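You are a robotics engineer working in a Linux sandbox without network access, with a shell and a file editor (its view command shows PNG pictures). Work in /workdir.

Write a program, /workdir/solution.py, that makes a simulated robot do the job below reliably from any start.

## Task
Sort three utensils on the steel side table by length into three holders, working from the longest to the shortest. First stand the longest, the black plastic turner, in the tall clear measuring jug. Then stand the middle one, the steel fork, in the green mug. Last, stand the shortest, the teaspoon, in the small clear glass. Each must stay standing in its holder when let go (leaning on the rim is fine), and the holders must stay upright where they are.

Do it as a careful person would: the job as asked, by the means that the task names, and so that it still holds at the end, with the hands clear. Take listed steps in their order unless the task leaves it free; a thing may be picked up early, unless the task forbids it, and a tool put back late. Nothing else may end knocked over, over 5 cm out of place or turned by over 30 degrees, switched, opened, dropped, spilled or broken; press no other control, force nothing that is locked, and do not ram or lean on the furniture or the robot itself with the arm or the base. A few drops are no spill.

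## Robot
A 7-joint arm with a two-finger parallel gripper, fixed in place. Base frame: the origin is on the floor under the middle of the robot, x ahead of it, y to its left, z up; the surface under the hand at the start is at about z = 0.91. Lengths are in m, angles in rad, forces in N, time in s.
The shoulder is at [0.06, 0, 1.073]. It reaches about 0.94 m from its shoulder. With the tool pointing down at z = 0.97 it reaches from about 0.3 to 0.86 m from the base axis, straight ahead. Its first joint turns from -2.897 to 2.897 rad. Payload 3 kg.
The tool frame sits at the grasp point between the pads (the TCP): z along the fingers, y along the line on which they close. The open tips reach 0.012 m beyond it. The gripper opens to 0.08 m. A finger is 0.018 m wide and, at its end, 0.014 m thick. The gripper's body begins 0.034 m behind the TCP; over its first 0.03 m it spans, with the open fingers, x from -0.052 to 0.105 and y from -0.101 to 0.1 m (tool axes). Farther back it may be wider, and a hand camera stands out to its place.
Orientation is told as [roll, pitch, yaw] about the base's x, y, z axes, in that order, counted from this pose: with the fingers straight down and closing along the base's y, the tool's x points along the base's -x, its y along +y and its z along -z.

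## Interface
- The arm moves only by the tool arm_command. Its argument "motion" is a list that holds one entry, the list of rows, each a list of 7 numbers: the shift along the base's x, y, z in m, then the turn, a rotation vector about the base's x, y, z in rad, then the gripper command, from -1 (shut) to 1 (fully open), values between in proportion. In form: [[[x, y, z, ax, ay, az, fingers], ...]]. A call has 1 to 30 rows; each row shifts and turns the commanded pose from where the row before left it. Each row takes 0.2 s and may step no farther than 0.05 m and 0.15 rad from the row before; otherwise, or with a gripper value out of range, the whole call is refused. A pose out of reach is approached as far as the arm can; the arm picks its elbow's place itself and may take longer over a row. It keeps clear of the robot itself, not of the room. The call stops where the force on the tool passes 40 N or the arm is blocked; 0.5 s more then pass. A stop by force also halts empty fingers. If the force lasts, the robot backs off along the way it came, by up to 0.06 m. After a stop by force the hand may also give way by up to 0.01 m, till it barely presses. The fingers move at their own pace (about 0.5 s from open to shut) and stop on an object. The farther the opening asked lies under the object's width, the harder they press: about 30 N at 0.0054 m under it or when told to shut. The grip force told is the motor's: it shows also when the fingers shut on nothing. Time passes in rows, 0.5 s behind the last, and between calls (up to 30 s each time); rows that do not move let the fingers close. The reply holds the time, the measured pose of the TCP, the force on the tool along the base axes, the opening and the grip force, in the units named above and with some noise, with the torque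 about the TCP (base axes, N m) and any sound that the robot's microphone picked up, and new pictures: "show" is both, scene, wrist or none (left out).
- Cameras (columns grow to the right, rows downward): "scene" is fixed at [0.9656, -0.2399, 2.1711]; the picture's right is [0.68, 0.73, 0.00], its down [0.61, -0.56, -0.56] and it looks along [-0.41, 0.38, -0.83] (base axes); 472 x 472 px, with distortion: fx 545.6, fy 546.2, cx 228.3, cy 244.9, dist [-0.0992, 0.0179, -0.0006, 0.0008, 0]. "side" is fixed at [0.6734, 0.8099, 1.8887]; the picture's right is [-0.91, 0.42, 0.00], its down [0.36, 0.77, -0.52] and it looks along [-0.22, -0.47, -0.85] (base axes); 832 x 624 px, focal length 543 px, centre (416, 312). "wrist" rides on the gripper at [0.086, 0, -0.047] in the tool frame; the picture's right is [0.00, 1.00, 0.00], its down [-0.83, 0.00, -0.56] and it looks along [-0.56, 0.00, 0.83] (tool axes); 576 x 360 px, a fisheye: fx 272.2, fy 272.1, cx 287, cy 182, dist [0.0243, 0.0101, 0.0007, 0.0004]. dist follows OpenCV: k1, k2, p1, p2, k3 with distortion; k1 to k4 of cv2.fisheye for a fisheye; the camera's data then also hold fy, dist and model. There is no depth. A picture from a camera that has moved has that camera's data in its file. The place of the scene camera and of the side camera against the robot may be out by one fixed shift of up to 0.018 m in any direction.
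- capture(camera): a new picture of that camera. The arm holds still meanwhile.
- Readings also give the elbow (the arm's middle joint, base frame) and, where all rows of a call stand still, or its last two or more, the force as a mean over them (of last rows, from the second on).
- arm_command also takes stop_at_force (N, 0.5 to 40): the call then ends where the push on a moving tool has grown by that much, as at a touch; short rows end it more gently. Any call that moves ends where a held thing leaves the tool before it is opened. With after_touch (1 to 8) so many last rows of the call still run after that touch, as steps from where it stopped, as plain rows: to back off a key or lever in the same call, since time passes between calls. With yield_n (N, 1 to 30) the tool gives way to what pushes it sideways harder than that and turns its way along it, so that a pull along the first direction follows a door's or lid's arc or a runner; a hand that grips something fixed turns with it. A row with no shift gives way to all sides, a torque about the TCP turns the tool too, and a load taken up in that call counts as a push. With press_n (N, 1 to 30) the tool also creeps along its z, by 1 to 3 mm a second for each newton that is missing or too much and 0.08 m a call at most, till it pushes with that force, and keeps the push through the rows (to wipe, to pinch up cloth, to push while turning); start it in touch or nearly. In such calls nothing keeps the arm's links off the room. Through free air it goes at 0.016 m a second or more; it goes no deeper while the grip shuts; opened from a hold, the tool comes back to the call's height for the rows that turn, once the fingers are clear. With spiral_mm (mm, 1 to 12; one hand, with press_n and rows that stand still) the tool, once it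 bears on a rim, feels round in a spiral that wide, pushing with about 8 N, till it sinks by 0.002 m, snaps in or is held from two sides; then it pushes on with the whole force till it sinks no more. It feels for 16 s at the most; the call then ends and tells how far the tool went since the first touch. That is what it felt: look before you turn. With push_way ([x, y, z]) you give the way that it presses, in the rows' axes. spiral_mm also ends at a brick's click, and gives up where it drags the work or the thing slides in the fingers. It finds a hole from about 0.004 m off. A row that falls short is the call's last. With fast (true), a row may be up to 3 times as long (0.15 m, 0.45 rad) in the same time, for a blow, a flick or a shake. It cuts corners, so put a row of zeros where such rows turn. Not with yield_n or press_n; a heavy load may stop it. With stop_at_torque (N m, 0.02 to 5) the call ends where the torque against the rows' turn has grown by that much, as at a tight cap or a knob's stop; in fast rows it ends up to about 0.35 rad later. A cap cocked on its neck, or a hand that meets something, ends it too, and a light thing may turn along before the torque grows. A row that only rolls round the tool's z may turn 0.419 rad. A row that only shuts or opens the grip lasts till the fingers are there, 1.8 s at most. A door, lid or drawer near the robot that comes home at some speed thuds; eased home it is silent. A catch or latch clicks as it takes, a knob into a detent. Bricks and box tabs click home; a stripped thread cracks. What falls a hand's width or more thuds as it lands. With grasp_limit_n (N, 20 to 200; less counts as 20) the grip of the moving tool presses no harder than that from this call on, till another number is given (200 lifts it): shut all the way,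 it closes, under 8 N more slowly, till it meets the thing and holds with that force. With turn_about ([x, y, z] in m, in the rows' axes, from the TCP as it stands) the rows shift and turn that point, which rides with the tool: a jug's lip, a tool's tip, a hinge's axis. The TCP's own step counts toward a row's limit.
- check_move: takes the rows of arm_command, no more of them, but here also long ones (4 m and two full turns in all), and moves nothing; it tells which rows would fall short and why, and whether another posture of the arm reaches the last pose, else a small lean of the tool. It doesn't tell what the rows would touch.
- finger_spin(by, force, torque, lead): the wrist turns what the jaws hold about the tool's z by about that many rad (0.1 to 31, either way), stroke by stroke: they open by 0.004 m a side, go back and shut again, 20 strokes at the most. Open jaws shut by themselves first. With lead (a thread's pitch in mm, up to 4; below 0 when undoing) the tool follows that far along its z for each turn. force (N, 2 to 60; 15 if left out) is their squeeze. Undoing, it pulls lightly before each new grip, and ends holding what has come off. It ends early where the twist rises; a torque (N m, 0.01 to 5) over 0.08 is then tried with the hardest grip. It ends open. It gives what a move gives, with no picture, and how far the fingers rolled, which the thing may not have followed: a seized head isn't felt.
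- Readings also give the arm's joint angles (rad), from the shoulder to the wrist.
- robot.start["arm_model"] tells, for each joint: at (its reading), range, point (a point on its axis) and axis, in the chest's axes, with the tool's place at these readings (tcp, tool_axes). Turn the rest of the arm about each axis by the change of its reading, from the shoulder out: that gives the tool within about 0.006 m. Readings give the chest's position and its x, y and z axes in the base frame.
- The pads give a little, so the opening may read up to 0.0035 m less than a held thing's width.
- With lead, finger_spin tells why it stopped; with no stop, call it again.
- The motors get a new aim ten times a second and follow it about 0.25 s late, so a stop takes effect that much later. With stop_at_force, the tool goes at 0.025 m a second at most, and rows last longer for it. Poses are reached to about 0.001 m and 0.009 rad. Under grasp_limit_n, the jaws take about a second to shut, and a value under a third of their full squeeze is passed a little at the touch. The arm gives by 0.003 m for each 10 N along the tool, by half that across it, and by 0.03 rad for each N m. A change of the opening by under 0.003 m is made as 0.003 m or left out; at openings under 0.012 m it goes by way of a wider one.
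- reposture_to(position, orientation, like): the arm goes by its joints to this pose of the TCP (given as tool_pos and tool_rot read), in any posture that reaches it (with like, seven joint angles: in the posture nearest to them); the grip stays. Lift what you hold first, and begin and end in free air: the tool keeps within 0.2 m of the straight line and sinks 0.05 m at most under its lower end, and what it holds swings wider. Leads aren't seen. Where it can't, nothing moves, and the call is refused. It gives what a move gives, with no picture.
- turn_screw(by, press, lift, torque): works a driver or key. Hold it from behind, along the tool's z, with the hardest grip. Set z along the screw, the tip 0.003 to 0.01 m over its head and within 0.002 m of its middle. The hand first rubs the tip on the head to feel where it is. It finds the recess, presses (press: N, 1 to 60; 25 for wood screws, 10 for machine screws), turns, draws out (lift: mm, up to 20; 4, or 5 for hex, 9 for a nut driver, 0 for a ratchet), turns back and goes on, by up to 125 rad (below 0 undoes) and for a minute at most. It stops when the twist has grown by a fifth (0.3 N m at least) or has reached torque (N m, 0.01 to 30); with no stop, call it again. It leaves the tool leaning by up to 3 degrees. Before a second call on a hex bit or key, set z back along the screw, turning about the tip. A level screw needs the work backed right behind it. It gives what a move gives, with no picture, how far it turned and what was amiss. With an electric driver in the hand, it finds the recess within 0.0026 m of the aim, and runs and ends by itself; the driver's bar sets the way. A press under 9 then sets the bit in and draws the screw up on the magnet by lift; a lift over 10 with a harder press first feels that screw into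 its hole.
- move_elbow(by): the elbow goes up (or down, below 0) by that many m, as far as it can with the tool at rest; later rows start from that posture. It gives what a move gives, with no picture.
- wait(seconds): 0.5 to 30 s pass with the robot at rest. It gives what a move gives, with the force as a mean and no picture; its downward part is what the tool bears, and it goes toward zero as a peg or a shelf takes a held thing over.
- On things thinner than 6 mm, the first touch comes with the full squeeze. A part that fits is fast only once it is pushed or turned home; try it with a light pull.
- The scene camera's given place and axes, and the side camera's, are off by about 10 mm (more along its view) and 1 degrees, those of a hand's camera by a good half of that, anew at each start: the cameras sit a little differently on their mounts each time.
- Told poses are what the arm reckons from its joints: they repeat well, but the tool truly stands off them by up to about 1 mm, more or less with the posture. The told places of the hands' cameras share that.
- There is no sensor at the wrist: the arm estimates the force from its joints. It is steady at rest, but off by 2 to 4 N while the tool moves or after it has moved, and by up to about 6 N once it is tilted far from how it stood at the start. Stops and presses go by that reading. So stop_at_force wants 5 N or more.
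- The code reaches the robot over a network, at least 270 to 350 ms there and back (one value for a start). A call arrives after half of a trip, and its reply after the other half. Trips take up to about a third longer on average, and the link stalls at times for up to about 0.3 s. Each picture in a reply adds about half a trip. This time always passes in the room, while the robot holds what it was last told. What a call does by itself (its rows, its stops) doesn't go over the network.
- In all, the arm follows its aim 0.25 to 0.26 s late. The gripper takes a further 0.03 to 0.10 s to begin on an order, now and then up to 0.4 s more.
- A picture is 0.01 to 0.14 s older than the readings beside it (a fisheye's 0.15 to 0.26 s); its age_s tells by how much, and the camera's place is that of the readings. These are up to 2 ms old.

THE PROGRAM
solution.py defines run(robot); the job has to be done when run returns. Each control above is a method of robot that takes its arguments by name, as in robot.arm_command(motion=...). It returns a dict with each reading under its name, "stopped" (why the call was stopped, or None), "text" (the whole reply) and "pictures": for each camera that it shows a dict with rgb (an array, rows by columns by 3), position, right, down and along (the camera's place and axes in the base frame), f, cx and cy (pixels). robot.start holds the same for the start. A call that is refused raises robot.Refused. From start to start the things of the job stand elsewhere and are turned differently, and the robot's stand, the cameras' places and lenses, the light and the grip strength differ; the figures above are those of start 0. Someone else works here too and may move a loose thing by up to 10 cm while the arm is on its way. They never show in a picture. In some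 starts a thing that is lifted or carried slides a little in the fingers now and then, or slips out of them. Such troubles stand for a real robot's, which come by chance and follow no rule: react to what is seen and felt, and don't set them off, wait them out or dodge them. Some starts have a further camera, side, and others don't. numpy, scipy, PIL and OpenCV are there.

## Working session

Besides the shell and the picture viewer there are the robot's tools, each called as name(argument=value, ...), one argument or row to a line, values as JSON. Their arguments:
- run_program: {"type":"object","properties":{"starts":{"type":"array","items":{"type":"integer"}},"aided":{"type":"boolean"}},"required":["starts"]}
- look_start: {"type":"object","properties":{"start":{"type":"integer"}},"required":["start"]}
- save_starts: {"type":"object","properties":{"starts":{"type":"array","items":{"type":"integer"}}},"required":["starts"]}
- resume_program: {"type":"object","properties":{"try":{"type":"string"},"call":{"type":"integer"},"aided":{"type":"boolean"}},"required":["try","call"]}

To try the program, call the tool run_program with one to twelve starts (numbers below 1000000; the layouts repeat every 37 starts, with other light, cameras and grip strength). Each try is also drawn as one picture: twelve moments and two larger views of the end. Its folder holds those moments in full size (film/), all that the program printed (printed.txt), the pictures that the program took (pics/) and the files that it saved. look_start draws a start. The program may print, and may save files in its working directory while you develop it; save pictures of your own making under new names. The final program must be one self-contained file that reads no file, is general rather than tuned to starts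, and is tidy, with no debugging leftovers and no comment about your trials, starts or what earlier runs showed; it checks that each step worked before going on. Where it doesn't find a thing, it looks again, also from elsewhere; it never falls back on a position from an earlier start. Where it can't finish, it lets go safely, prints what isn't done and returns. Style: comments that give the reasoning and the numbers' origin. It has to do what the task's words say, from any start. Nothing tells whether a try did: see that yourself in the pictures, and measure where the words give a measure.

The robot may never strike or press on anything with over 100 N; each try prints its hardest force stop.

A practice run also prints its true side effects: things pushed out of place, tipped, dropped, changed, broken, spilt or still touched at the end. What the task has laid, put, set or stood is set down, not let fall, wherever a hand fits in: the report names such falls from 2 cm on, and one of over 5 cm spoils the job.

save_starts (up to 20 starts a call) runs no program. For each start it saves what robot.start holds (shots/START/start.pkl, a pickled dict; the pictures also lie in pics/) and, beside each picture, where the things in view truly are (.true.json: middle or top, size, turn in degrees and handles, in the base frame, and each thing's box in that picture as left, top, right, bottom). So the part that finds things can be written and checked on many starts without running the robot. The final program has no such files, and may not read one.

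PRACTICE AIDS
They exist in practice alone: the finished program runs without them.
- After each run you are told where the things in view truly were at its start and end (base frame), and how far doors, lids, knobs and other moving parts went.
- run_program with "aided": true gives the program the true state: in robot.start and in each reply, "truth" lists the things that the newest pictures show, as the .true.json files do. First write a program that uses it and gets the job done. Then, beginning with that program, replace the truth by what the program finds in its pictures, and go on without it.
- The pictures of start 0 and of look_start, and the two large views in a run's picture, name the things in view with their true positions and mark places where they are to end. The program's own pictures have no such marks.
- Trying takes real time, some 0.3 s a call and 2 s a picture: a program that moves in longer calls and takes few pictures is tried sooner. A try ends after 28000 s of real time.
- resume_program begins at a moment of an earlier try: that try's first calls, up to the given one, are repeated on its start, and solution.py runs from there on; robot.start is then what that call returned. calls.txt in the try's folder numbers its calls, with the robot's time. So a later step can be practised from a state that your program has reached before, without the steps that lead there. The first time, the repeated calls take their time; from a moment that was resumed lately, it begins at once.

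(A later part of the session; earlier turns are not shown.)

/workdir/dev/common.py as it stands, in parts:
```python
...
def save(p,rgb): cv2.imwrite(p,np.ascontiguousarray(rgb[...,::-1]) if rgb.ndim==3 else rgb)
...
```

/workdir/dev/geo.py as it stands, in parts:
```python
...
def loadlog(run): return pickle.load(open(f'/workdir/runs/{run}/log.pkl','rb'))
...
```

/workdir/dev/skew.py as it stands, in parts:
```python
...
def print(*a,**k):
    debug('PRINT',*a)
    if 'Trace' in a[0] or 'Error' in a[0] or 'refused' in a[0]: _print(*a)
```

```bash
cd /workdir; cat src/p6_job.py
```

```text
# ---------------------------------------------------------------- grips and stands

DIRECT_TILTS = np.array([35, 27, 18, 9, 0])  # at 35 degrees the hand's body is still 13 mm over the table

# Any grip will do to fetch a utensil, so the search widens till there is a good enough one:
# tilts, rolls, skews, rises, how many grips are tried, and the cost that is good enough.
FETCHES = (((0, 12, 24, 35), (0, 7), (0,), (0,), 60, 5.5),                         # in the open
           ((0, 12, 24, 35), (0, 7, 14, 20), (0, 25), (0,), 300, 5.5),             # beside a thing, or far out
           ((0, 12, 24, 35), (0, 10), (0,), (0.003, 0.006, 0.009), 120, np.inf),   # on top of a thing
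           ((35, 42), (0, 10), (0, 25, 45, 60), (0,), 120, np.inf))                # at the very end of the reach


def either_way(angles):
    return np.union1d(angles, np.negative(angles))


def tilt_cost(tilt):
    """The more the hand leans as it grips, the higher it stays as it stands the utensil."""
    return 0.05 * (35 - tilt)


def grips(shape, lying, along, tilt, roll=0, skew=0, flip=0, rise=0):
    """Tool poses on a lying utensil, the openings to come down with, and a cost for each.

    `tilt` points the fingers toward the head, `roll` leans the hand to a side and `skew` turns
    it about the vertical, all in degrees.  Unflipped, the camera is on the head's side.  With
    `rise` the fingers stop that much higher, clear of a thing on which the utensil lies.
    """
    along, tilt, roll, skew, flip = np.broadcast_arrays(along, tilt, roll, skew, flip)
    tools = (pose(apply(lying, shape.point(along))) @ about("z", bearing(lying[:3, 0]) + skew * DEG)
             @ about("x", roll * DEG) @ about("y", -tilt * DEG) @ about("x", np.pi) @ about("z", np.pi * flip))
    # 7 mm to spare on each side; a wider opening would lift a rolled hand too far off the table.
    openings = 2 * np.interp(along, *shape.halves) + 0.014 + 0.018 * np.abs(np.tan(skew * DEG))
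    corner = np.stack([np.full_like(openings, 0.009), openings / 2 + 0.012, np.full_like(openings, 0.012)], 1)
    # The tips' lowest corner stops 0.7 mm over the table, which is the arm's own precision.
    tools[:, 2, 3] = np.maximum(tools[:, 2, 3], TABLE + 0.0007 + (np.abs(tools[:, 2, :3]) * corner).sum(1)) + rise
    # The bite is the pad's area beyond the handle's line: from 40 mm2 on it holds well.
    line = apply(np.linalg.inv(tools) @ lying, shape.point(along[:, None] + np.linspace(-0.02, 0.02, 41)))
    bite = 1e3 * (np.clip(0.012 - line[..., 2], 0, 0.012) * (np.abs(line[..., 0]) < 0.009)).sum(1)
    costs = np.where(bite < 8, np.inf, np.clip(40 / (bite + 1) - 1, 0, None))
    return tools, openings, costs + 0.08 * np.abs(roll) + 0.05 * np.abs(skew)


def lifts(tools, drawn_back=0):
    """Moves 80 mm off the table; drawn back along the fingers, they spare some reach."""
    ways = unit(UP - np.reshape(drawn_back, (-1, 1)) * tools[:, :3, 2])
    return pose(ways[:, None] * np.array([[0], [0.04], [0.08]])) @ tools[:, None]


def standing_tool(shape, held, lean):
    """The tool as it stands the utensil in its holder at the origin, leaning away from the hand to x."""
    holder = PAIRS[shape]
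    shaft = held[:3, :3] @ unit(shape.gripped(held) - shape.tip)
    across = unit(np.cross(shaft, UP))
    tool = np.eye(4)
    tool[:3, :3] = about("y", lean * DEG)[:3, :3] @ [np.cross(across, shaft), across, shaft]
    edges = apply(tool @ held, shape.edges)
    radii, heights = holder.inside
    edges += (heights[0] + shape.thickness / 2 - edges[:, 2].min()) * UP - edges[-1] * [1, 1, 0]
    # It goes in straight down, so it is put where its edges have the most room at the end.
    inside = edges[edges[:, 2] < holder.top]
    shifts = combinations(np.linspace(-0.04, 0.02, 61), np.linspace(-0.05, 0.05, 101), [0]).T
    room = (np.interp(inside[:, 2], heights, radii) - norm((inside + shifts[:, None])[..., :2])).min(1)
    return pose(edges[-1] - apply(tool @ held, shape.edges)[-1] + shifts[room.argmax()]) @ tool


def level_shift(before, after):
    """The shift and the turn about the vertical that lead from one lying pose to the other."""
    turn = about("z", bearing(after[:3, 0]) - bearing(before[:3, 0]))
    return pose(after[:3, 3] * [1, 1, 0]) @ turn @ pose(before[:3, 3] * [-1, -1, 0])


# ---------------------------------------------------------------- the job

ALL_ROUND = np.arange(0, 360, 30)


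class Job:
    def __init__(self, robot):
        self.body = Body(robot)
        self.eyes = Eyes(self.body)
        self.places = self.eyes.places
        self.in_hand, self.held = None, None  # a utensil, and its pose in the tool's frame
        self.lost, self.done = set(), set()   # things to be looked for; utensils seen standing
        self.overview = []                    # the survey's pictures
        self.misses = []                      # grips that came to nothing, in the utensil's frame

    def obstacles(self, but=None):
        if not self.overview:
            return [(0, 0, 2, TABLE + 0.27)]  # till the table is surveyed, keep over its tallest thing
        # A holder that has left its place may be up to 0.1 m from it.
        return [(x, y, radius + 0.1 * (shape in self.lost and shape not in PAIRS), *rest)
                for shape, place in self.places.items() if shape not in (but, self.in_hand)
                for x, y, radius, *rest in shape.blocks(place)]

    def risk(self, points):
        """About 1 where a load that slips would land on another thing or near the table's edge."""
        over = gaps(points * [1, 1, 0], self.obstacles())
        return np.clip(1 - over / 0.05, 0, 1) + np.clip((0.14 - self.eyes.top.inland(points)) / 0.06, 0, 3)

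    def plans(self, moves, costs, but=None, opening=0.03, load=NO_LOAD, most=60):
        return plan_moves(self.body.arm, self.body.joints, moves, costs, self.obstacles(but), opening, load, most)

    def arrive(self, plan):
        self.body.travel(plan.tools[-1], plan.joints[-1], self.obstacles(), self.risk)

    def hold(self, shape=None, held=None):
        self.in_hand, self.held = shape, held
        self.body.load = shape.balls(held) if shape else NO_LOAD

    def on_edge(self):
        """Whether the held utensil has rolled, so that the fingers have it by its faces."""
        return self.body.width < self.in_hand.thickness + 0.001

    # -------------------------------- looking

    def look(self, holders=PAIRS.values()):
        """A picture.  Every one is checked for a holder that has been moved, lest the arm run into it."""
        if self.in_hand:
            self.places[self.in_hand] = self.body.tool @ self.held
        view = self.eyes.look()
        for holder in holders:
            if self.overview and holder not in self.lost and self.eyes.gone(holder, view):
                self.lost.add(holder)
                raise Trouble(f"the {holder.name} is not where it was")
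        return view

    def look_at(self, target, distances, slopes, headings=ALL_ROUND, then=None):
        """Pictures of a place, one from the handiest of these viewpoints or none if none is in reach.

        Slopes count down from level and headings from the way out from the robot, in degrees.
        `then` is the tool's pose that is wanted next.
        """
        # A held utensil hides the picture's middle, so the place is then put beside it.
        distance, slope, turn, side = combinations(distances, slopes, headings, (-22, 22) if self.in_hand else (0,))
        # The camera looks along x with its picture upside down, and 10 degrees past the place,
        # which centres that in the part of the picture that the fingers leave free.
        cameras = (pose(target) @ about("z", bearing(target - self.body.arm.shoulder) + turn * DEG)
                   @ about("y", slope * DEG) @ pose(distance[:, None] * [-1, 0, 0])
                   @ about("y", -10 * DEG) @ about("z", side * DEG) @ pose(turn=np.full(3, 2 * np.pi / 27 ** 0.5)))
        tools = cameras @ np.linalg.inv(self.eyes.mount)
        costs = 2 * norm(tools[:, :3, 3] - self.body.tool[:3, 3])
        if self.in_hand:
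            costs += self.risk((tools @ self.held)[:, :3, 3])
        if then is not None:
            costs += 0.5 * norm(turn_between(tools, then))
        for plan in self.plans(tools[:, None], costs, opening=self.body.opening, load=self.body.load, most=30)[:8]:
            with contextlib.suppress(NoWay):
                self.arrive(plan)
                return [self.look()]
        debug('no view', np.round(target, 2), distances, headings)
        return []

    def sweep(self, bearings, radius=0.5):
        """Pictures of all that lies in front of the robot, beginning at the end nearest to the hand."""
        foot = self.body.arm.shoulder * [1, 1, 0] + TABLE * UP
        ways = sorted(np.multiply(bearings, DEG), reverse=bearing(self.body.tool[:3, 3] - foot) > 0)
        return [view for way in ways
                for view in self.look_at(foot + radius * heading(way), [0.5], [70, 78], [-15, 0, 15])]

    def look_across(self):
        """Pictures of the holders and the dish from three more sides: they tell the mount's error from their places."""
        middle = np.mean([self.places[shape][:3, 3] for shape in (DISH, *PAIRS.values()) if shape in self.places], 0)
        left = np.cross(UP, unit((middle - self.body.arm.shoulder) * [1, 1, 0]))
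        return [view for turn, shift in ((-75, 0.1), (75, -0.1), (180, 0))
                for view in self.look_at(middle + shift * left, [0.38], [68, 80, 92], [turn - 15, turn, turn + 15])]

    def survey(self):
        """Maps the table.  A second sweep, farther out and between the first one's stops, follows at need."""
        views, bulky = [self.eyes.first], (MUG, DISH, JUG, GLASS, ROLL, TRAY, PAD)
        for bearings, radius in (((-70, -35, 0, 35, 70), 0.5), ((-55, -18, 18, 55, 90), 0.62)):
            views += self.sweep(bearings, radius)
            self.eyes.anchor(views)
            for shape in bulky:
                if shape not in self.places:
                    place, share = self.eyes.search(shape, views, self.eyes.reach)
                    if share > 2 * CHANCE:
                        self.places[shape] = place
            if len(self.places) == len(bulky):
                break
        for holder in PAIRS.values():
            if holder not in self.places:
                raise Trouble(f"the {holder.name} is nowhere to be seen")
        views += self.look_across()
        self.eyes.calibrate(views, 0.005, 0.001, 0)
        for holder in PAIRS.values():
            self.eyes.turn_handle(holder, views)
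        self.eyes.find_top(views)
        self.overview, self.lost = views, set(PAIRS)

    def find(self, shape):
        """Looks for a thing on the table, and takes a match only once a close look has borne it out.

        It begins with the survey's pictures, or with new ones round the thing's last place; after
        two misses it sweeps over the whole table again.
        """
        everywhere = self.eyes.top.corners
        last, views, corners = self.places.get(shape), list(self.overview), everywhere
        if last is not None:
            views, corners = [], around(last, 0.25)
            for headings in ((-30, -15, 0, 15, 30), (-90, -60, 60, 90)):
                views += self.look_at(last[:3, 3] * [1, 1, 0] + TABLE * UP, [0.32, 0.4], [55, 68, 80, 92], headings)
        for attempt in range(5):
            if attempt == 2 or not views:
                views, corners = views + self.sweep((-35, 0, 35, 70), 0.6), everywhere
            place, _ = self.eyes.search(shape, views, corners, count=8 * (attempt + 1))
            # Steel that is as grey as the table shows better from nearer by.
            distances = [0.17, 0.21] if attempt and shape in STEEL else [0.25, 0.3]
            views += (self.look_at(place[:3, 3], distances, [50, 65, 80], ALL_ROUND[attempt % 2::2])
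                      or self.look_at(place[:3, 3], [0.25, 0.3], [30, 40]))  # for the far end of the reach
            # The close look corrects a thing that was taken end for end, or face down.
            self.places[shape], _ = self.eyes.search(shape, views, around(place))
            if self.eyes.confirm(shape, views[-1]):
                self.eyes.turn_handle(shape, views)
                if last is None and shape in STEEL:
                    self.eyes.tell_apart()
                return
            self.places.pop(shape)
            self.places.update({} if last is None else {shape: last})
        raise Trouble(f"the {shape.name} is nowhere to be seen")

    def seen_standing(self, shape):
        """Looks at the utensil's holder from two sides, and from two more if they do not show it there."""
        holder = PAIRS[shape]
        rim = self.places[holder][:3, 3] + holder.top * UP
        views, headings = [], ALL_ROUND
        for _ in range(4):
            views += self.look_at(rim, [0.19, 0.26], [35, 50, 65], headings)
            if len(views) > 1 and self.eyes.stands(shape, views):
                return True
            taken = bearing(rim - (self.body.tool @ self.eyes.mount)[:3, 3]) - bearing(rim - self.body.arm.shoulder)
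            headings = headings[np.cos(headings * DEG - taken) < np.cos(40 * DEG)]
        return False

    def seek(self, shape):
        """Finds out where a thing has ended up: a utensil may be in its holder or on the table."""
        if (shape in PAIRS and shape in self.places
                and norm((self.places[shape] - self.places[PAIRS[shape]])[:2, 3]) < 0.15 and self.seen_standing(shape)):
            self.done.add(shape)
        else:
            self.find(shape)
        self.lost.discard(shape)
        # What stood in a holder that was moved has to be seen in it again.
        for utensil in [utensil for utensil in self.done if PAIRS[utensil] is shape]:
            shift = (self.places[shape] - self.places[utensil])[:3, 3] * [1, 1, 0]
            self.places[utensil] = pose(shift) @ self.places[utensil]
            self.done.remove(utensil)
            self.lost.add(utensil)

    # -------------------------------- picking up and laying down

    def plan_grips(self, shape, lying, *choices, extra=lambda *options: 0, most=60):
        *options, drawn_back = combinations(*choices, (0, 1))
        tools, openings, costs = grips(shape, lying, *options)
        for miss in self.misses:
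            tried = lying @ miss
            costs += (norm(tools[:, :3, 3] - tried[:3, 3]) < 0.005) & (norm(turn_between(tools, tried)) < 0.15)
        plans = self.plans(lifts(tools, drawn_back), costs + extra(*options), shape, np.median(openings), most=most)
        return [(plan, openings[plan.index]) for plan in plans]

    def direct_grips(self, shape, lying):
        """The best grip from which the utensil can be stood, or None."""
        for plan, opening in self.plan_grips(shape, lying, shape.holds[:1], DIRECT_TILTS,
                                             extra=lambda along, tilt: tilt_cost(tilt))[:6]:
            if self.plan_stand(shape, np.linalg.inv(plan.tools[0]) @ lying):
                return plan, opening
        return None

    def plan_pick(self, shape):
        lying = self.places[shape]
        direct = self.direct_grips(shape, lying)
        if direct and direct[0].cost < 3.5:
            return direct

        def detour(along, tilt, *_):
            # Laying it aside counts as much as a grip with hardly any room.
            return 3 + 0.005 * np.abs(tilt) + 10 * np.abs(along - shape.holds[0])

        options = [direct] if direct else []
        for *angles, rises, most, enough in FETCHES:
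            options += self.plan_grips(shape, lying, shape.holds, *map(either_way, angles), (0, 1), rises,
                                       extra=detour, most=most)[:1]
            options.sort(key=lambda option: option[0].cost)
            if options and options[0][0].cost < enough:
                return options[0]
        raise Trouble(f"no grip reaches the {shape.name}")

    def pick(self, shape):
        planned = self.places[shape]
        plan, opening = self.plan_pick(shape)
        debug('pick', shape.name, plan.index, round(plan.cost, 2), np.round((np.linalg.inv(planned) @ plan.tools[0])[:3, 2:].T, 3).tolist())
        self.misses.append(np.linalg.inv(planned) @ plan.tools[0])
        self.body.grip(opening)
        self.arrive(plan)
        # Look from 80 mm and again from 25 mm up, since the utensil may be moved as the hand comes.
        for share in (0.3, 0):
            if not self.eyes.follow(shape, self.look()):
                raise Trouble(f"the {shape.name} is not where it was")
            grip, _, above = level_shift(planned, self.places[shape]) @ plan.tools
            if apart(shape, planned, self.places[shape]) > 0.012:
                return  # the plan's clearances no longer hold, so a new one is due
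            if share:
                self.body.go(pose(share * (above - grip)[:3, 3]) @ grip)
        self.body.feel(grip)
        debug('down', self.body.stopped, np.round(1e3 * (self.body.tool[:3, 3] - grip[:3, 3]), 1))
        if self.body.tool[2, 3] > grip[2, 3] + 0.004:
            raise Trouble(f"the fingers met something over the {shape.name}")
        self.body.grip(0)
        debug('shut', self.body.width)
        if not self.body.gripping():
            raise Trouble(f"the fingers shut beside the {shape.name}")
        self.misses.clear()
        # The pads centre the handle between them and turn it their way.
        held = np.linalg.inv(self.body.tool) @ self.places[shape]
        way = held[:3, 0]
        held = pose(turn=np.cross(way, unit(way * [1, 0, 1]))) @ held
        self.hold(shape, pose(apply(held, shape.gripped(held)[None])[0] * [0, -1, 0]) @ held)
        # Should it slip, it lands up to 50 mm aside; so from near the table's edge it is lifted inland.
        inland = pose(self.eyes.top.way_in(self.places[shape][:3, 3], 0.13)) @ above
        debug('inland', np.round(inland[:3, 3] - above[:3, 3], 3), self.body.can_slide(inland, self.obstacles()))
        self.body.go(inland if self.body.can_slide(inland, self.obstacles()) else above)

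    def lay_aside(self):
        """Lays the utensil on a free spot of the table where a direct grip reaches it."""
        shape = self.in_hand
        rest = shape.at_rest(face_down=self.held[2, 2] > 0)
        radius, angle, turn = combinations(np.arange(0.36, 0.75, 0.04), np.arange(-90, 91, 5) * DEG,
                                           np.arange(-100, 101, 20) * DEG)
        middles = self.body.arm.shoulder * [1, 1, 0] + radius[:, None] * heading(angle)
        spots = pose(middles) @ about("z", angle + turn) @ rest
        # The spot keeps 80 mm from the table's edge, against a slip, and a finger's room from other things.
        spots = spots[self.eyes.top.inland(apply(spots, shape.corners)).min(1) > 0.08]
        spots = spots[gaps(apply(spots, shape.edges[::3]), self.obstacles()).min(1) > 0.02]
        lays = lifts(spots @ np.linalg.inv(self.held))
        costs = (2 * norm(spots[:, :3, 3] - self.body.tool[:3, 3]) + 0.5 * self.risk(spots[:, :3, 3])
                 + 0.2 * norm(turn_between(self.body.tool, lays[:, 0])) + self.body.arm.overreach(lays).max(1))
        costs += np.where(hand_clearance(lays[:, 0], self.obstacles(), 0.03, NO_LOAD) > 0.012, 0, np.inf)
        tools, _, grip_costs = grips(shape, rest, shape.holds[0], DIRECT_TILTS)
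        regrip = np.linalg.inv(rest) @ tools[np.argmin(grip_costs + tilt_cost(DIRECT_TILTS))]
        regrips = self.plans(lifts(spots @ regrip), costs, most=120)
        plans = regrips and self.plans(lays[[plan.index for plan in regrips]],
                                       np.array([plan.cost for plan in regrips]), load=self.body.load)
        if not plans:
            raise Trouble(f"there is no free spot for the {shape.name}")
        down, _, above = plans[0].tools
        debug('lay', len(spots), len(regrips), round(plans[0].cost, 2))
        self.arrive(plans[0])
        self.body.go(pose(0.025 * UP) @ down)
        self.body.feel(down)
        debug('laid', self.body.stopped, np.round(1e3 * (self.body.tool[:3, 3] - down[:3, 3]), 1))
        if not self.body.gripping():
            raise Trouble(f"the {shape.name} slipped out of the fingers")
        if self.on_edge():
            self.lost.add(shape)  # it may tip over to either side
        spot = down @ self.held
        self.let_go()
        self.places[shape] = spot
        self.body.go(above)

    def let_go(self):
        """Opens by 8 mm a side, which frees the handle and keeps the fingers off things nearby."""
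        if self.in_hand:
            self.places[self.in_hand] = self.body.tool @ self.held
        self.hold()
        self.body.grip(min(self.body.width + 0.016, 0.08))

    # -------------------------------- standing

    def plan_stand(self, shape, held):
        """The hand may come from any side; it starts with the head 20 mm over the rim."""
        holder = PAIRS[shape]
        if held[0, 0] < 0.5 or (np.linalg.inv(held)[0, 3] > shape.holds[0] + 0.012):
            return None
        sides = np.arange(0, 360, 15) * DEG
        rises = np.outer([0, 0.5, 1], (holder.top - holder.inside[1, 0] + 0.02) * UP)
        for lean in shape.leans:
            tools = about("z", sides) @ standing_tool(shape, held, lean)
            moves = pose(self.places[holder][:3, 3] + rises) @ tools[:, None]
            plans = self.plans(moves, np.zeros(len(sides)), shape)
            if plans and plans[0].cost < 4:
                break
        return plans[0] if plans else None

    def check_hold(self, view):
        """Measures how the utensil now sits in the fingers, and tells how far it has slid."""
        shape, before = self.in_hand, self.held
        self.hold(shape, self.eyes.in_hand(shape, before, view))
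        self.places[shape] = view.tool @ self.held
        return apart(shape, before, self.held)

    def stand(self, plan):
        shape, holder = self.in_hand, PAIRS[self.in_hand]
        # From over the holder the camera does not see it, so it is checked on the way there.
        for view in self.look_at(self.places[holder][:3, 3] + holder.top / 2 * UP, [0.22, 0.29], [40, 55],
                                 np.arange(0, 360, 20), then=plan.tools[-1]):
            self.check_hold(view)
            if not self.eyes.follow(holder, view):
                raise Trouble(f"the {holder.name} is not where it was")
        for _ in range(3):
            plan = self.plan_stand(shape, self.held)
            if not plan:
                return
            debug('stand', shape.name, plan.index, round(plan.cost, 2))
            self.arrive(plan)
            if self.check_hold(self.look()) < 0.004:
                break
        down, halfway, above = plan.tools
        try:
            # The last aim is 1 mm too deep; a harder push would swing the utensil in the fingers.
            for goal, short in ((halfway, 0.005), (pose(-0.001 * UP) @ down, 0.015)):
                self.body.feel(goal)
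                debug('in', self.body.stopped, np.round(1e3 * (self.body.tool[:3, 3] - goal[:3, 3]), 1), self.body.width)
                if not self.body.gripping():
                    raise Trouble(f"the {shape.name} slipped out of the fingers")
                if self.body.tool[2, 3] > goal[2, 3] + short:
                    raise Trouble(f"the {shape.name} met something over the {holder.name}'s floor")
                self.look([holder])  # from so close, it hides the others
        except Trouble:
            if self.body.gripping():
                self.body.slide(above)
            raise
        self.let_go()
        self.lost.add(shape)
        # Up and back along the fingers is away from the handle, which leans the other way.
        self.body.go(pose(0.07 * unit(UP - down[:3, 2])) @ self.body.tool)

    # -------------------------------- the steps in turn

    def step(self):
        """Does the next thing that is due for the longest utensil that does not stand yet."""
        shape = self.in_hand or self.next_utensil()
        if not self.overview:
            self.survey()
        elif self.lost:
            self.seek(next(thing for thing in (*PAIRS.values(), *PAIRS) if thing in self.lost))
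        elif not self.in_hand:
            self.pick(shape)
        elif shape is self.next_utensil() and not self.on_edge() and (plan := self.plan_stand(shape, self.held)):
            self.stand(plan)
        else:
            self.lay_aside()

    def next_utensil(self):
        return next((shape for shape in PAIRS if shape not in self.done), None)

    def back_off(self):
        """After trouble: gets clear, and doubts the place of the thing that was next to be reached."""
        shape = self.in_hand or self.next_utensil()
        if self.body.gripping():
            self.lost.add(PAIRS[shape])
        else:
            self.let_go()
            self.lost.add(shape)
        if self.body.room(self.body.joints[None], self.obstacles())[0] < 0.04:
            self.body.slide(pose(0.05 * unit(UP - self.body.tool[:3, 2])) @ self.body.tool)

    def sort(self):
        """Steps on till all three are seen standing, or till more tries seem useless."""
        troubles = 0
        for _ in range(90):  # with every utensil laid aside once, the job is 19 steps; a mishap adds about 4
            try:
                self.step()
            except Trouble as trouble:
                print(f"Trouble: {trouble}.")
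                troubles += 1
                self.back_off()
            if not self.next_utensil() or troubles == 16:
                return

    def withdraw(self):
        """Puts down what is still held, and lifts the hand clear of everything."""
        try:
            if self.body.gripping():
                self.lost.clear()
                self.lay_aside()
        except Trouble:
            # With no free spot, it is set down on whatever lies under it.
            self.body.feel(pose((TABLE - self.body.tool[2, 3]) * UP) @ self.body.tool)
            self.let_go()
        self.body.slide(pose(max(0, TABLE + 0.3 - self.body.tool[2, 3]) * UP) @ self.body.tool)


def run(robot):
    job = Job(robot)
    try:
        job.sort()
    except Exception as error:  # whatever went wrong, the hand must still let go and get clear
        print(f"Stopped by {error!r}")
    job.withdraw()
    for shape, holder in PAIRS.items():
        print(f"The {shape.name} stands in the {holder.name}." if shape in job.done
              else f"Not done: the {shape.name} was not seen standing in the {holder.name}.")
```

```bash
cd /workdir/runs/022_start204; python - <<'E'
from PIL import Image, ImageDraw
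names=[157,159,170,172,181,183,195,197,204,206,214,217,223,225,235,237,242,244,253,255,262,264,272,275]
W,H=432,270
im=Image.new('RGB',(4*W,6*H))
for k,n in enumerate(names):
    p=Image.open(f'pics/{n:03d}_wrist.png').resize((W,H))
    ImageDraw.Draw(p).text((4,4),str(n),fill=(255,0,0))
    im.paste(p,((k%4)*W,(k//4)*H))
im.save('/workdir/dev/s204.png')
E
```

```text
(no output)
```

View /workdir/dev/s204.png

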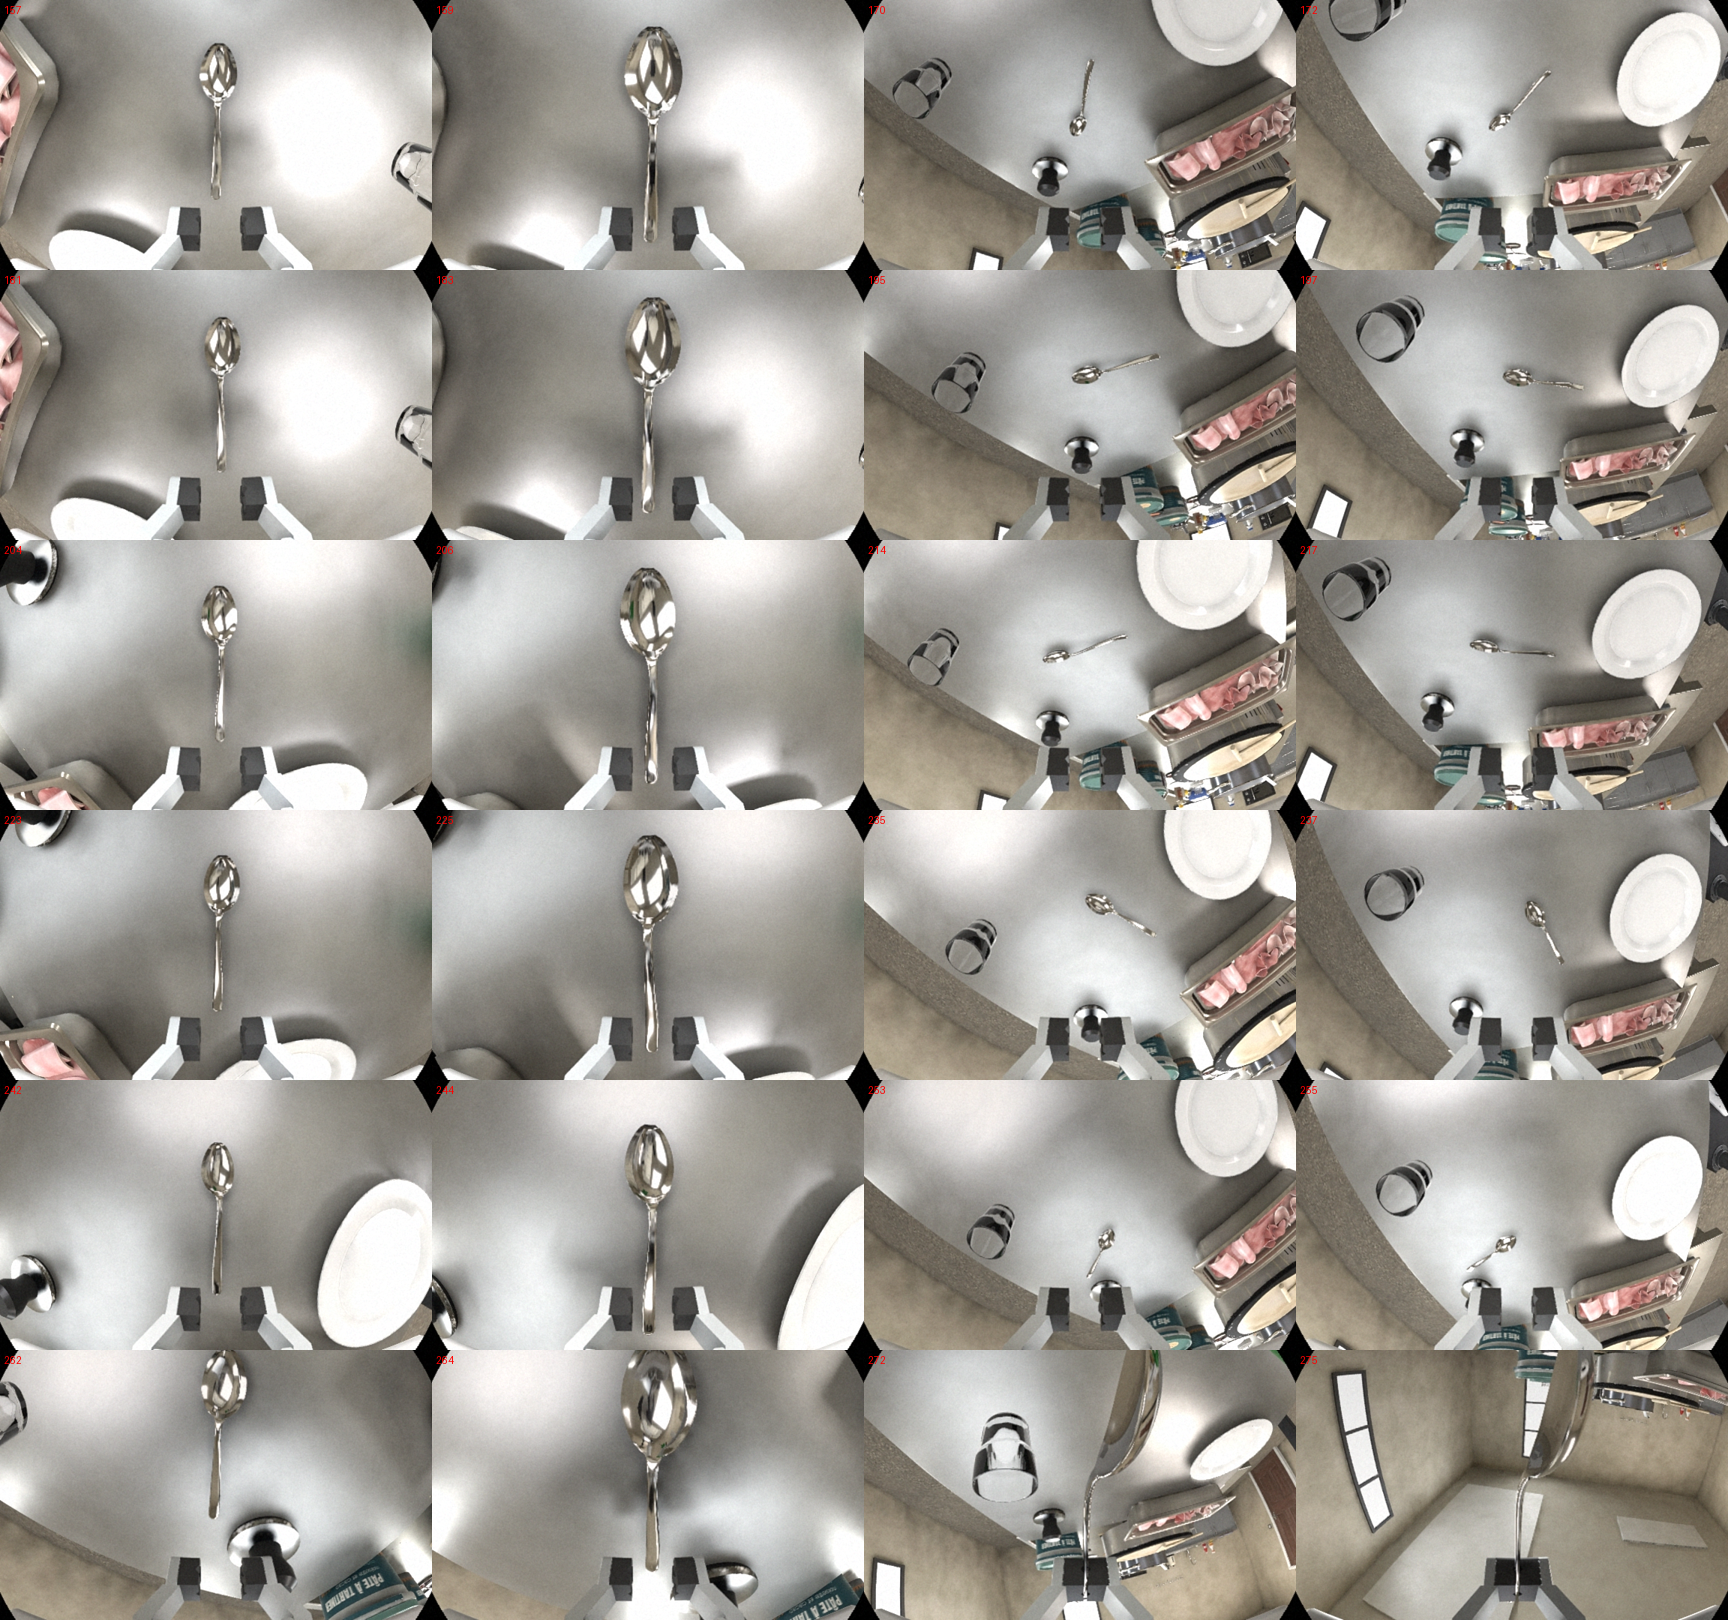

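```bash
cd /workdir; cp solution.py dev/final_022.py; cmp solution.py runs/022_start204/solution.py && echo same; cat dev/mku.sh; cat dev/final.sh; ls dev; cat dev/tl.py | head -40; grep -c "slipped" runs/0{16,18,19,20,21,22}*/printed.txt | grep -v ":0"
```

```text
same
#!/bin/sh
cd /workdir/dev; S=../src; ./mk.sh $S/p0_head.py $S/p1_shapes.py $S/p2_arm.py $S/p3_body.py $S/p4_view.py $S/p5_eyes.py $S/p6_job.py wrap.py
#!/bin/sh
cd /workdir/src; cat p0_head.py p1_shapes.py p2_arm.py p3_body.py p4_view.py p5_eyes.py p6_job.py | grep -v -e 'debug(' -e "self.rgb = " > /workdir/solution.py
a.png
a10.png
a5.png
aided_eyes.py
audit.py
b.png
cal35.npy
cal35.py
cal_006_start0.pkl
cal_006_start1.pkl
cal_006_start12.pkl
cal_006_start15.pkl
cal_006_start18.pkl
cal_006_start3.pkl
cal_006_start5.pkl
cal_006_start8.pkl
cal_009_start10.pkl
cal_009_start14.pkl
cal_009_start15.pkl
cal_009_start18.pkl
cal_009_start2.pkl
cal_009_start4.pkl
cal_009_start5.pkl
cal_009_start7.pkl
common.py
cur.py
dbg.sh
debug.txt
dims.py
drop.py
e1.py
e2.py
e3.py
ed.py
f0.txt
f1.txt
fake.py
final.sh
final_022.py
fitturner.py
geo.py
hand
hres0.pkl
hres1.pkl
inhand.py
kin0.py
lay.py
mk.sh
mka.sh
mkhand.py
mksv.py
mku.sh
o0.log
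o0.txt
o1.log
o1.txt
o2.txt
qs.py
r13_006_start0.pkl
r13_009_start2.pkl
replay.py
runs.txt
s204.png
sc0.png
sc12.png
sc24.png
sc36.png
si.png
skew.py
sn.py
snap.py
snap_011_start0.pkl
snap_011_start7.pkl
snap_012_start11.pkl
snap_012_start13.pkl
snap_012_start15.pkl
snap_012_start16.pkl
snap_012_start2.pkl
snap_012_start4.pkl
snap_012_start5.pkl
snap_012_start9.pkl
snap_014_start0.pkl
snap_014_start11.pkl
snap_014_start15.pkl
snap_014_start22.pkl
snap_015_start15.pkl
st.py
sv
sv1.log
sv2.log
t1.py
t10.py
t11.py
t12.py
t13.py
t14.py
t15.py
t16.py
t17.py
t18.py
t19.py
t2.py
t20.py
t21.py
t22.py
t23.py
t24.py
t25.py
t26.py
t27.py
t28.py
t29.py
t3.py
t30.py
t31.py
t4.py
t40.py
t41.py
t42.py
t43.py
t44.py
t45.py
t46.py
t47.py
t48.py
t49.py
t5.py
t50.py
t51.py
t6.py
t7.py
t8.py
t9.py
t_reach.py
tab0.pkl
tab1.pkl
tl.py
tp0.pkl
tp1.pkl
vis.py
wr.png
wr.py
wrap.py
xarm.py
xlib.py
import sys
from geo import *
L=loadlog(sys.argv[1]); a,b=int(sys.argv[2]),int(sys.argv[3]); names=sys.argv[4:] ; last={}
for i,(n,k,o) in enumerate(L):
    s=''
    for t in o.get('truth') or []:
        if any(x in t['name'] for x in names):
            v=(t['centre'],t['yaw'],t['tilt'])
            if last.get(t['name'])!=v: s+=f" {t['name']} {v}"
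            last[t['name']]=v
    if a<=i<=b and (s or n!='capture'): print(i,n[:5],o.get('clock',''),o.get('tool_pos',''),o.get('grip_width',''),o.get('finger_force',''),(o.get('stopped') or '')[:70],s, o['text'][o['text'].find('sound'):][:60] if 'sound' in o['text'] else '')
runs/016_start26/printed.txt:1
runs/016_start28/printed.txt:1
runs/016_start29/printed.txt:1
runs/016_start30/printed.txt:1
runs/016_start33/printed.txt:1
runs/016_start34/printed.txt:1
runs/016_start36/printed.txt:1
runs/018_start104/printed.txt:1
runs/019_start39/printed.txt:2
runs/019_start41/printed.txt:2
runs/019_start48/printed.txt:1
runs/019_start55/printed.txt:1
runs/019_start92/printed.txt:5
runs/020_start112/printed.txt:2
runs/020_start60/printed.txt:1
runs/020_start79/printed.txt:1
runs/021_start61/printed.txt:2
runs/021_start70/printed.txt:1
runs/022_start204/printed.txt:5
runs/022_start210/printed.txt:2
```

```bash
cd /workdir; for r in 019_start92 019_start39 019_start41 020_start112 021_start61; do echo == $r; grep -E "pick|down|shut|Trouble|lay|stand|inland" runs/$r/debug.txt | cut -c1-130; done
```

```text
== 019_start92
42 pick turner 19 3.78 [[-0.361, 0.001, -0.932], [-0.085, 0.0, 0.018]]
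50 down None [-0.2  0.4  0.3]
51 shut 0.0247
52 PRINT Trouble: the utensil slipped out of the fingers.
61 pick turner 18 3.66 [[-0.35, 0.01, -0.937], [-0.085, -0.0, 0.018]]
68 down None [ 0.4 -0.  -0.2]
69 shut 0.0247
70 lay 244 61 1.82
76 pick turner 0 0.54 [[0.574, -0.0, -0.819], [-0.085, 0.0, 0.018]]
85 down None [ 0.3 -0.4  0.2]
86 shut 0.0251
87 PRINT Trouble: the utensil slipped out of the fingers.
98 pick turner 0 0.45 [[0.574, -0.0, -0.819], [-0.085, 0.0, 0.018]]
106 down None [0.1 0.2 0.3]
107 shut 0.0251
115 stand turner 21 0.37
130 stands turner 13.1 [[0.68, 547.51], [0.54, 519.81]]
130 pick fork 6 2.04 [[0.155, -0.0, -0.988], [-0.028, -0.0, 0.014]]
143 down None [-0.2 -0.3 -0.1]
144 shut 0.0084
149 stand fork 6 1.26
166 stands fork 6.8 [[0.46, 196.95], [0.32, 201.34]]
166 pick teaspoon 1675 6.38 [[0.405, 0.312, -0.859], [0.01, -0.0, 0.022]]
175 down None [0.5 0.3 0.6]
176 shut 0.0015
177 lay 751 76 1.4
191 pick teaspoon 1 0.85 [[0.572, -0.0, -0.82], [-0.028, 0.0, 0.016]]
201 down stopped in row 7: the force on the tool passed its limit at 40 N (the readings are from after the stop); the commanded po
202 shut 0.0065
203 PRINT Trouble: the utensil slipped out of the fingers.
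212 pick teaspoon 4 1.97 [[0.307, -0.0, -0.952], [-0.028, 0.0, 0.015]]
225 down None [-0.3  0.3  0.6]
226 shut 0.0065
227 PRINT Trouble: the utensil slipped out of the fingers.
238 pick teaspoon 4 2.47 [[0.307, -0.0, -0.952], [-0.028, 0.0, 0.015]]
248 down None [ 0.4 -0.6  0. ]
249 shut 0.0065
257 stand teaspoon 0 1.07
264 PRINT Trouble: the teaspoon slipped out of the fingers.
273 stands teaspoon 8.7 [[0.44, 119.58], [0.63, 130.58]]
274 PRINT The turner stands in the measuring jug.
274 PRINT The fork stands in the green mug.
274 PRINT The teaspoon stands in the small glass.
== 019_start39
43 pick turner 2 3.53 [[0.499, -0.0, -0.867], [-0.085, 0.0, 0.018]]
52 down None [-0.6  0.5  0.3]
53 shut 0.0251
61 stand turner 22 1.12
76 stands turner 19.8 [[0.86, 501.88], [0.84, 522.05]]
76 pick fork 548 4.95 [[0.518, 0.242, -0.82], [-0.028, 0.0, 0.016]]
84 down None [-0.3  0.3 -0.4]
85 shut 0.008
95 stand fork 13 0.3
108 stands fork 9.8 [[0.51, 220.34], [0.48, 252.03]]
108 pick teaspoon 31 3.41 [[-0.21, -0.0, -0.978], [-0.028, 0.0, 0.014]]
115 down None [ 0.6 -0.1  0.4]
116 shut 0.0067
117 lay 513 93 1.17
123 pick teaspoon 0 0.76 [[0.572, -0.0, -0.82], [-0.028, 0.0, 0.016]]
132 down None [ 0.4  0.1 -0.3]
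133 shut 0.0067
134 PRINT Trouble: the utensil slipped out of the fingers.
142 pick teaspoon 0 0.43 [[0.572, -0.0, -0.82], [-0.028, -0.0, 0.016]]
148 down None [-0.2 -0.2  0. ]
149 shut 0.0062
150 PRINT Trouble: the utensil slipped out of the fingers.
158 pick teaspoon 1 0.47 [[0.572, -0.0, -0.82], [-0.028, 0.0, 0.016]]
165 down None [-0.4 -0.1  0.2]
166 shut 0.0064
170 stand teaspoon 2 1.62
186 stands teaspoon 9.6 [[0.59, 138.0], [0.51, 148.91]]
187 PRINT The turner stands in the measuring jug.
187 PRINT The fork stands in the green mug.
187 PRINT The teaspoon stands in the small glass.
== 019_start41
41 pick turner 31 3.86 [[-0.167, -0.029, -0.986], [-0.085, 0.0, 0.018]]
49 down None [-0.4 -0.2  0.7]
50 shut 0.0246
51 lay 48 15 1.71
61 pick turner 0 0.63 [[0.574, -0.0, -0.819], [-0.085, -0.0, 0.018]]
70 down None [-1.1  0.5 -0.9]
71 shut 0.0249
76 stand turner 22 0.54
93 stands turner 18.0 [[0.78, 540.28], [0.8, 527.71]]
93 pick fork 0 0.54 [[0.572, -0.0, -0.82], [-0.028, -0.0, 0.016]]
101 down None [-0.8  0.4 -0.4]
102 shut 0.0081
103 PRINT Trouble: the utensil slipped out of the fingers.
111 pick fork 0 0.53 [[0.572, -0.0, -0.82], [-0.028, -0.0, 0.016]]
116 PRINT Trouble: the fork is not where it was.
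125 pick fork 4 0.95 [[0.307, -0.0, -0.952], [-0.028, 0.0, 0.015]]
131 down None [-0.8  0.2  0. ]
132 shut 0.0081
137 stand fork 12 0.3
152 stands fork 10.7 [[0.64, 210.91], [0.42, 226.04]]
152 pick teaspoon 4 1.45 [[0.307, -0.0, -0.952], [-0.028, 0.0, 0.015]]
161 down None [-0.  -0.2 -0.5]
162 shut 0.0066
164 PRINT Trouble: the utensil slipped out of the fingers.
172 pick teaspoon 9 1.88 [[-0.002, -0.0, -1.0], [-0.028, -0.0, 0.013]]
178 down None [-0.4 -0.  -0.2]
179 shut 0.0066
185 stand teaspoon 11 1.5
200 stands teaspoon 8.1 [[0.48, 127.75], [0.52, 142.3]]
201 PRINT The turner stands in the measuring jug.
201 PRINT The fork stands in the green mug.
201 PRINT The teaspoon stands in the small glass.
== 020_start112
40 pick turner 7 4.32 [[-0.545, -0.01, -0.838], [-0.085, -0.0, 0.018]]
50 down None [-0.5  0.   0.1]
51 shut 0.0248
52 lay 356 101 1.58
60 pick turner 0 0.68 [[0.574, -0.0, -0.819], [-0.085, 0.0, 0.018]]
69 down None [-0.1  0.8  0.4]
70 shut 0.0248
75 stand turner 21 0.42
92 stands turner 18.2 [[0.77, 545.06], [0.81, 504.46]]
92 pick fork 4 1.25 [[0.307, -0.0, -0.952], [-0.028, 0.0, 0.015]]
100 down None [ 0.2 -0.5  0.6]
101 shut 0.0082
107 stand fork 15 0.86
122 stands fork 10.2 [[0.53, 208.15], [0.49, 239.35]]
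122 pick teaspoon 113 3.72 [[-0.21, -0.0, -0.978], [-0.01, 0.0, 0.014]]
130 down None [ 0.2 -0.2  0.9]
131 shut 0.0061
132 lay 793 114 0.95
138 pick teaspoon 0 0.53 [[0.572, -0.0, -0.82], [-0.028, -0.0, 0.016]]
145 down None [-0.4 -0.2  0.7]
146 shut 0.0065
148 PRINT Trouble: the utensil slipped out of the fingers.
156 pick teaspoon 0 0.52 [[0.572, -0.0, -0.82], [-0.028, -0.0, 0.016]]
163 down None [ 0.4 -0.1  0.6]
164 shut 0.0061
165 PRINT Trouble: the utensil slipped out of the fingers.
173 pick teaspoon 0 0.45 [[0.572, -0.0, -0.82], [-0.028, -0.0, 0.016]]
180 down None [-0.5  0.4  0.9]
181 shut 0.0061
186 stand teaspoon 15 0.46
201 stands teaspoon 7.2 [[0.4, 125.36], [0.52, 140.04]]
202 PRINT The turner stands in the measuring jug.
202 PRINT The fork stands in the green mug.
202 PRINT The teaspoon stands in the small glass.
== 021_start61
41 pick turner 31 3.88 [[-0.173, -0.019, -0.985], [-0.085, 0.0, 0.018]]
49 down None [ 0.3 -0.3 -0.4]
50 shut 0.0246
50 inland [0.011 0.011 0.   ] False
51 PRINT Trouble: the utensil slipped out of the fingers.
60 pick turner 0 3.31 [[0.609, -0.013, -0.793], [-0.085, -0.0, 0.018]]
70 down None [ 0.5 -0.5 -0.1]
71 shut 0.0252
71 inland [0.01 0.01 0.  ] False
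76 stand turner 23 0.28
91 stands turner 12.9 [[0.68, 538.71], [0.54, 451.96]]
91 pick fork 0 0.52 [[0.572, -0.0, -0.82], [-0.028, -0.0, 0.016]]
101 down None [0.3 0.3 0.3]
102 shut 0.0081
102 inland [0. 0. 0.] True
107 stand fork 14 0.27
122 stands fork 9.9 [[0.5, 204.32], [0.49, 225.19]]
122 pick teaspoon 4 1.43 [[0.307, -0.0, -0.952], [-0.028, 0.0, 0.015]]
132 down None [0.8 0.7 0. ]
133 shut 0.0067
133 inland [0. 0. 0.] True
134 PRINT Trouble: the utensil slipped out of the fingers.
143 pick teaspoon 4 1.33 [[0.307, -0.0, -0.952], [-0.028, 0.0, 0.015]]
150 down None [ 0.3  0.1 -0.4]
151 shut 0.0067
151 inland [0. 0. 0.] True
157 stand teaspoon 12 1.03
171 stands teaspoon 6.1 [[0.43, 134.87], [0.41, 120.95]]
172 PRINT The turner stands in the measuring jug.
172 PRINT The fork stands in the green mug.
172 PRINT The teaspoon stands in the small glass.
```

```bash
cd /workdir/dev; export OMP_NUM_THREADS=1; python - <<'E'
from geo import *
import glob,re
# every hold: width at shut, and how it ended
rows=[]
for d in sorted(glob.glob('../runs/0[12]*_start*')):
    b=int(d.split('/')[-1][:3])
    if b<16 or b>21: continue
    try: L=loadlog(d.split('/')[-1])
    except Exception as e: continue
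    held=False
    for i,(n,k,o) in enumerate(L):
        w=o.get('grip_width'); f=o.get('finger_force')
        if w is None: continue
        shut = n=='arm_command' and k['motion'][0][-1][-1]<=-0.999
        opened = n=='arm_command' and not shut
        if not held and shut and w>0.0006:
            held=True; ws=[(round(w*1e3,1),round(f))]; z0=o['tool_pos'][2]; i0=i
        elif held and opened:
            held=False; rows.append((d[8:],i0,'ok',ws))
        elif held:
            ws.append((round(w*1e3,1),round(f)))
            if w<=0.0006:
                held=False; rows.append((d[8:],i0,'SLIP dz=%.3f %s'%(o['tool_pos'][2]-z0,(o.get('stopped') or '')[:60]),ws))
print(len(rows))
for r in rows:
    if r[2]!='ok': print(r[0],r[1],r[2],r[3])
print('rolled:')
for r in rows:
    if r[2]=='ok' and min(w for w,f in r[3])<0.6*r[3][0][0]: print(r[0],r[1],[w for w,f in r[3]][:9], r[3][0][1])
E
```

```text
308
016_start26 104 SLIP dz=0.080  [(8.4, 21), (0.0, 0)]
016_start28 51 SLIP dz=0.079 stopped in row 5: the held thing left the tool; the commande [(24.6, 32), (0.0, 23)]
016_start29 50 SLIP dz=0.077 stopped in row 5: the held thing left the tool; the commande [(25.2, 25), (0.0, 18)]
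016_start30 68 SLIP dz=0.067 stopped in row 5: the held thing left the tool; the commande [(25.0, 43), (0.0, 33)]
016_start33 112 SLIP dz=0.076 stopped in row 5: the held thing left the tool; the commande [(7.8, 36), (0.0, 28)]
016_start34 153 SLIP dz=0.080 stopped in row 4: the held thing left the tool; the commande [(6.0, 33), (0.0, 25)]
016_start36 69 SLIP dz=0.081 the held thing left the tool; the commanded pose is now the  [(24.8, 38), (25.8, 0), (0.0, 29)]
017_start28 52 SLIP dz=0.075 stopped in row 4: the held thing left the tool; the commande [(1.8, 32), (0.0, 22)]
017_start28 125 SLIP dz=0.075 stopped in row 4: the held thing left the tool; the commande [(4.4, 32), (0.0, 23)]
018_start104 55 SLIP dz=0.120 the held thing left the tool; the commanded pose is now the  [(24.8, 29), (24.8, 30), (0.0, 22)]
019_start39 133 SLIP dz=0.070 stopped in row 5: the held thing left the tool; the commande [(6.7, 31), (0.0, 24)]
019_start39 149 SLIP dz=0.080 stopped in row 4: the held thing left the tool; the commande [(6.2, 31), (0.0, 24)]
019_start41 102 SLIP dz=0.077 stopped in row 5: the held thing left the tool; the commande [(8.1, 31), (0.0, 24)]
019_start41 162 SLIP dz=0.112 the held thing left the tool; the commanded pose is now the  [(6.6, 31), (6.6, 31), (0.0, 23)]
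019_start48 103 SLIP dz=0.063 stopped in row 5: the held thing left the tool; the commande [(8.1, 21), (0.0, 15)]
019_start55 52 SLIP dz=0.079 stopped in row 4: the held thing left the tool; the commande [(24.9, 27), (0.0, 19)]
019_start92 51 SLIP dz=0.078 stopped in row 4: the held thing left the tool; the commande [(24.7, 25), (0.0, 20)]
019_start92 86 SLIP dz=0.079 stopped in row 4: the held thing left the tool; the commande [(25.1, 25), (0.0, 20)]
019_start92 202 SLIP dz=0.075  [(6.5, 25), (0.0, 19)]
019_start92 226 SLIP dz=0.079 stopped in row 4: the held thing left the tool; the commande [(6.5, 25), (0.0, 20)]
019_start92 249 SLIP dz=0.114 stopped in row 7: the held thing left the tool; the commande [(6.5, 25), (6.5, 25), (6.5, 25), (6.5, 25), (6.5, 24), (6.5, 25), (6.5, 25), (6.5, 25), (6.5, 25), (6.5, 25), (1.5, 25), (1.5, 25), (0.0, 20)]
020_start112 146 SLIP dz=0.078 the held thing left the tool; the commanded pose is now the  [(6.5, 36), (7.8, 0), (0.0, 28)]
020_start112 164 SLIP dz=0.070 stopped in row 4: the held thing left the tool; the commande [(6.1, 36), (0.0, 27)]
020_start60 105 SLIP dz=0.076 the held thing left the tool; the commanded pose is now the  [(7.9, 36), (9.0, 0), (0.0, 29)]
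020_start79 136 SLIP dz=0.079 stopped in row 4: the held thing left the tool; the commande [(5.9, 31), (0.0, 24)]
021_start61 50 SLIP dz=0.074 stopped in row 5: the held thing left the tool; the commande [(24.6, 28), (0.0, 20)]
021_start61 133 SLIP dz=0.066 stopped in row 4: the held thing left the tool; the commande [(6.7, 28), (0.0, 22)]
021_start70 111 SLIP dz=0.051 stopped in row 4: the held thing left the tool; the commande [(7.9, 39), (0.0, 30)]
rolled:
021_start79 167 [6.2, 1.8, 1.8, 1.8, 1.8] 31
```

```bash
cd /workdir; cat > dev/ends.py <<'E'
import sys,glob
from PIL import Image, ImageDraw
ds=sorted(glob.glob(f'/workdir/runs/{sys.argv[1]}_start*'))
S=472
im=Image.new('RGB',(4*S,((len(ds)+3)//4)*S))
for k,d in enumerate(ds):
    p=Image.open(sorted(glob.glob(d+'/film/*.png'))[-1]).convert('RGB').resize((S,S))
    ImageDraw.Draw(p).text((4,4),d.split('/')[-1],fill=(255,255,0))
    im.paste(p,((k%4)*S,(k//4)*S))
im.save('/workdir/dev/ends.png')
E
python dev/ends.py 022
```

```text
(no output)
```

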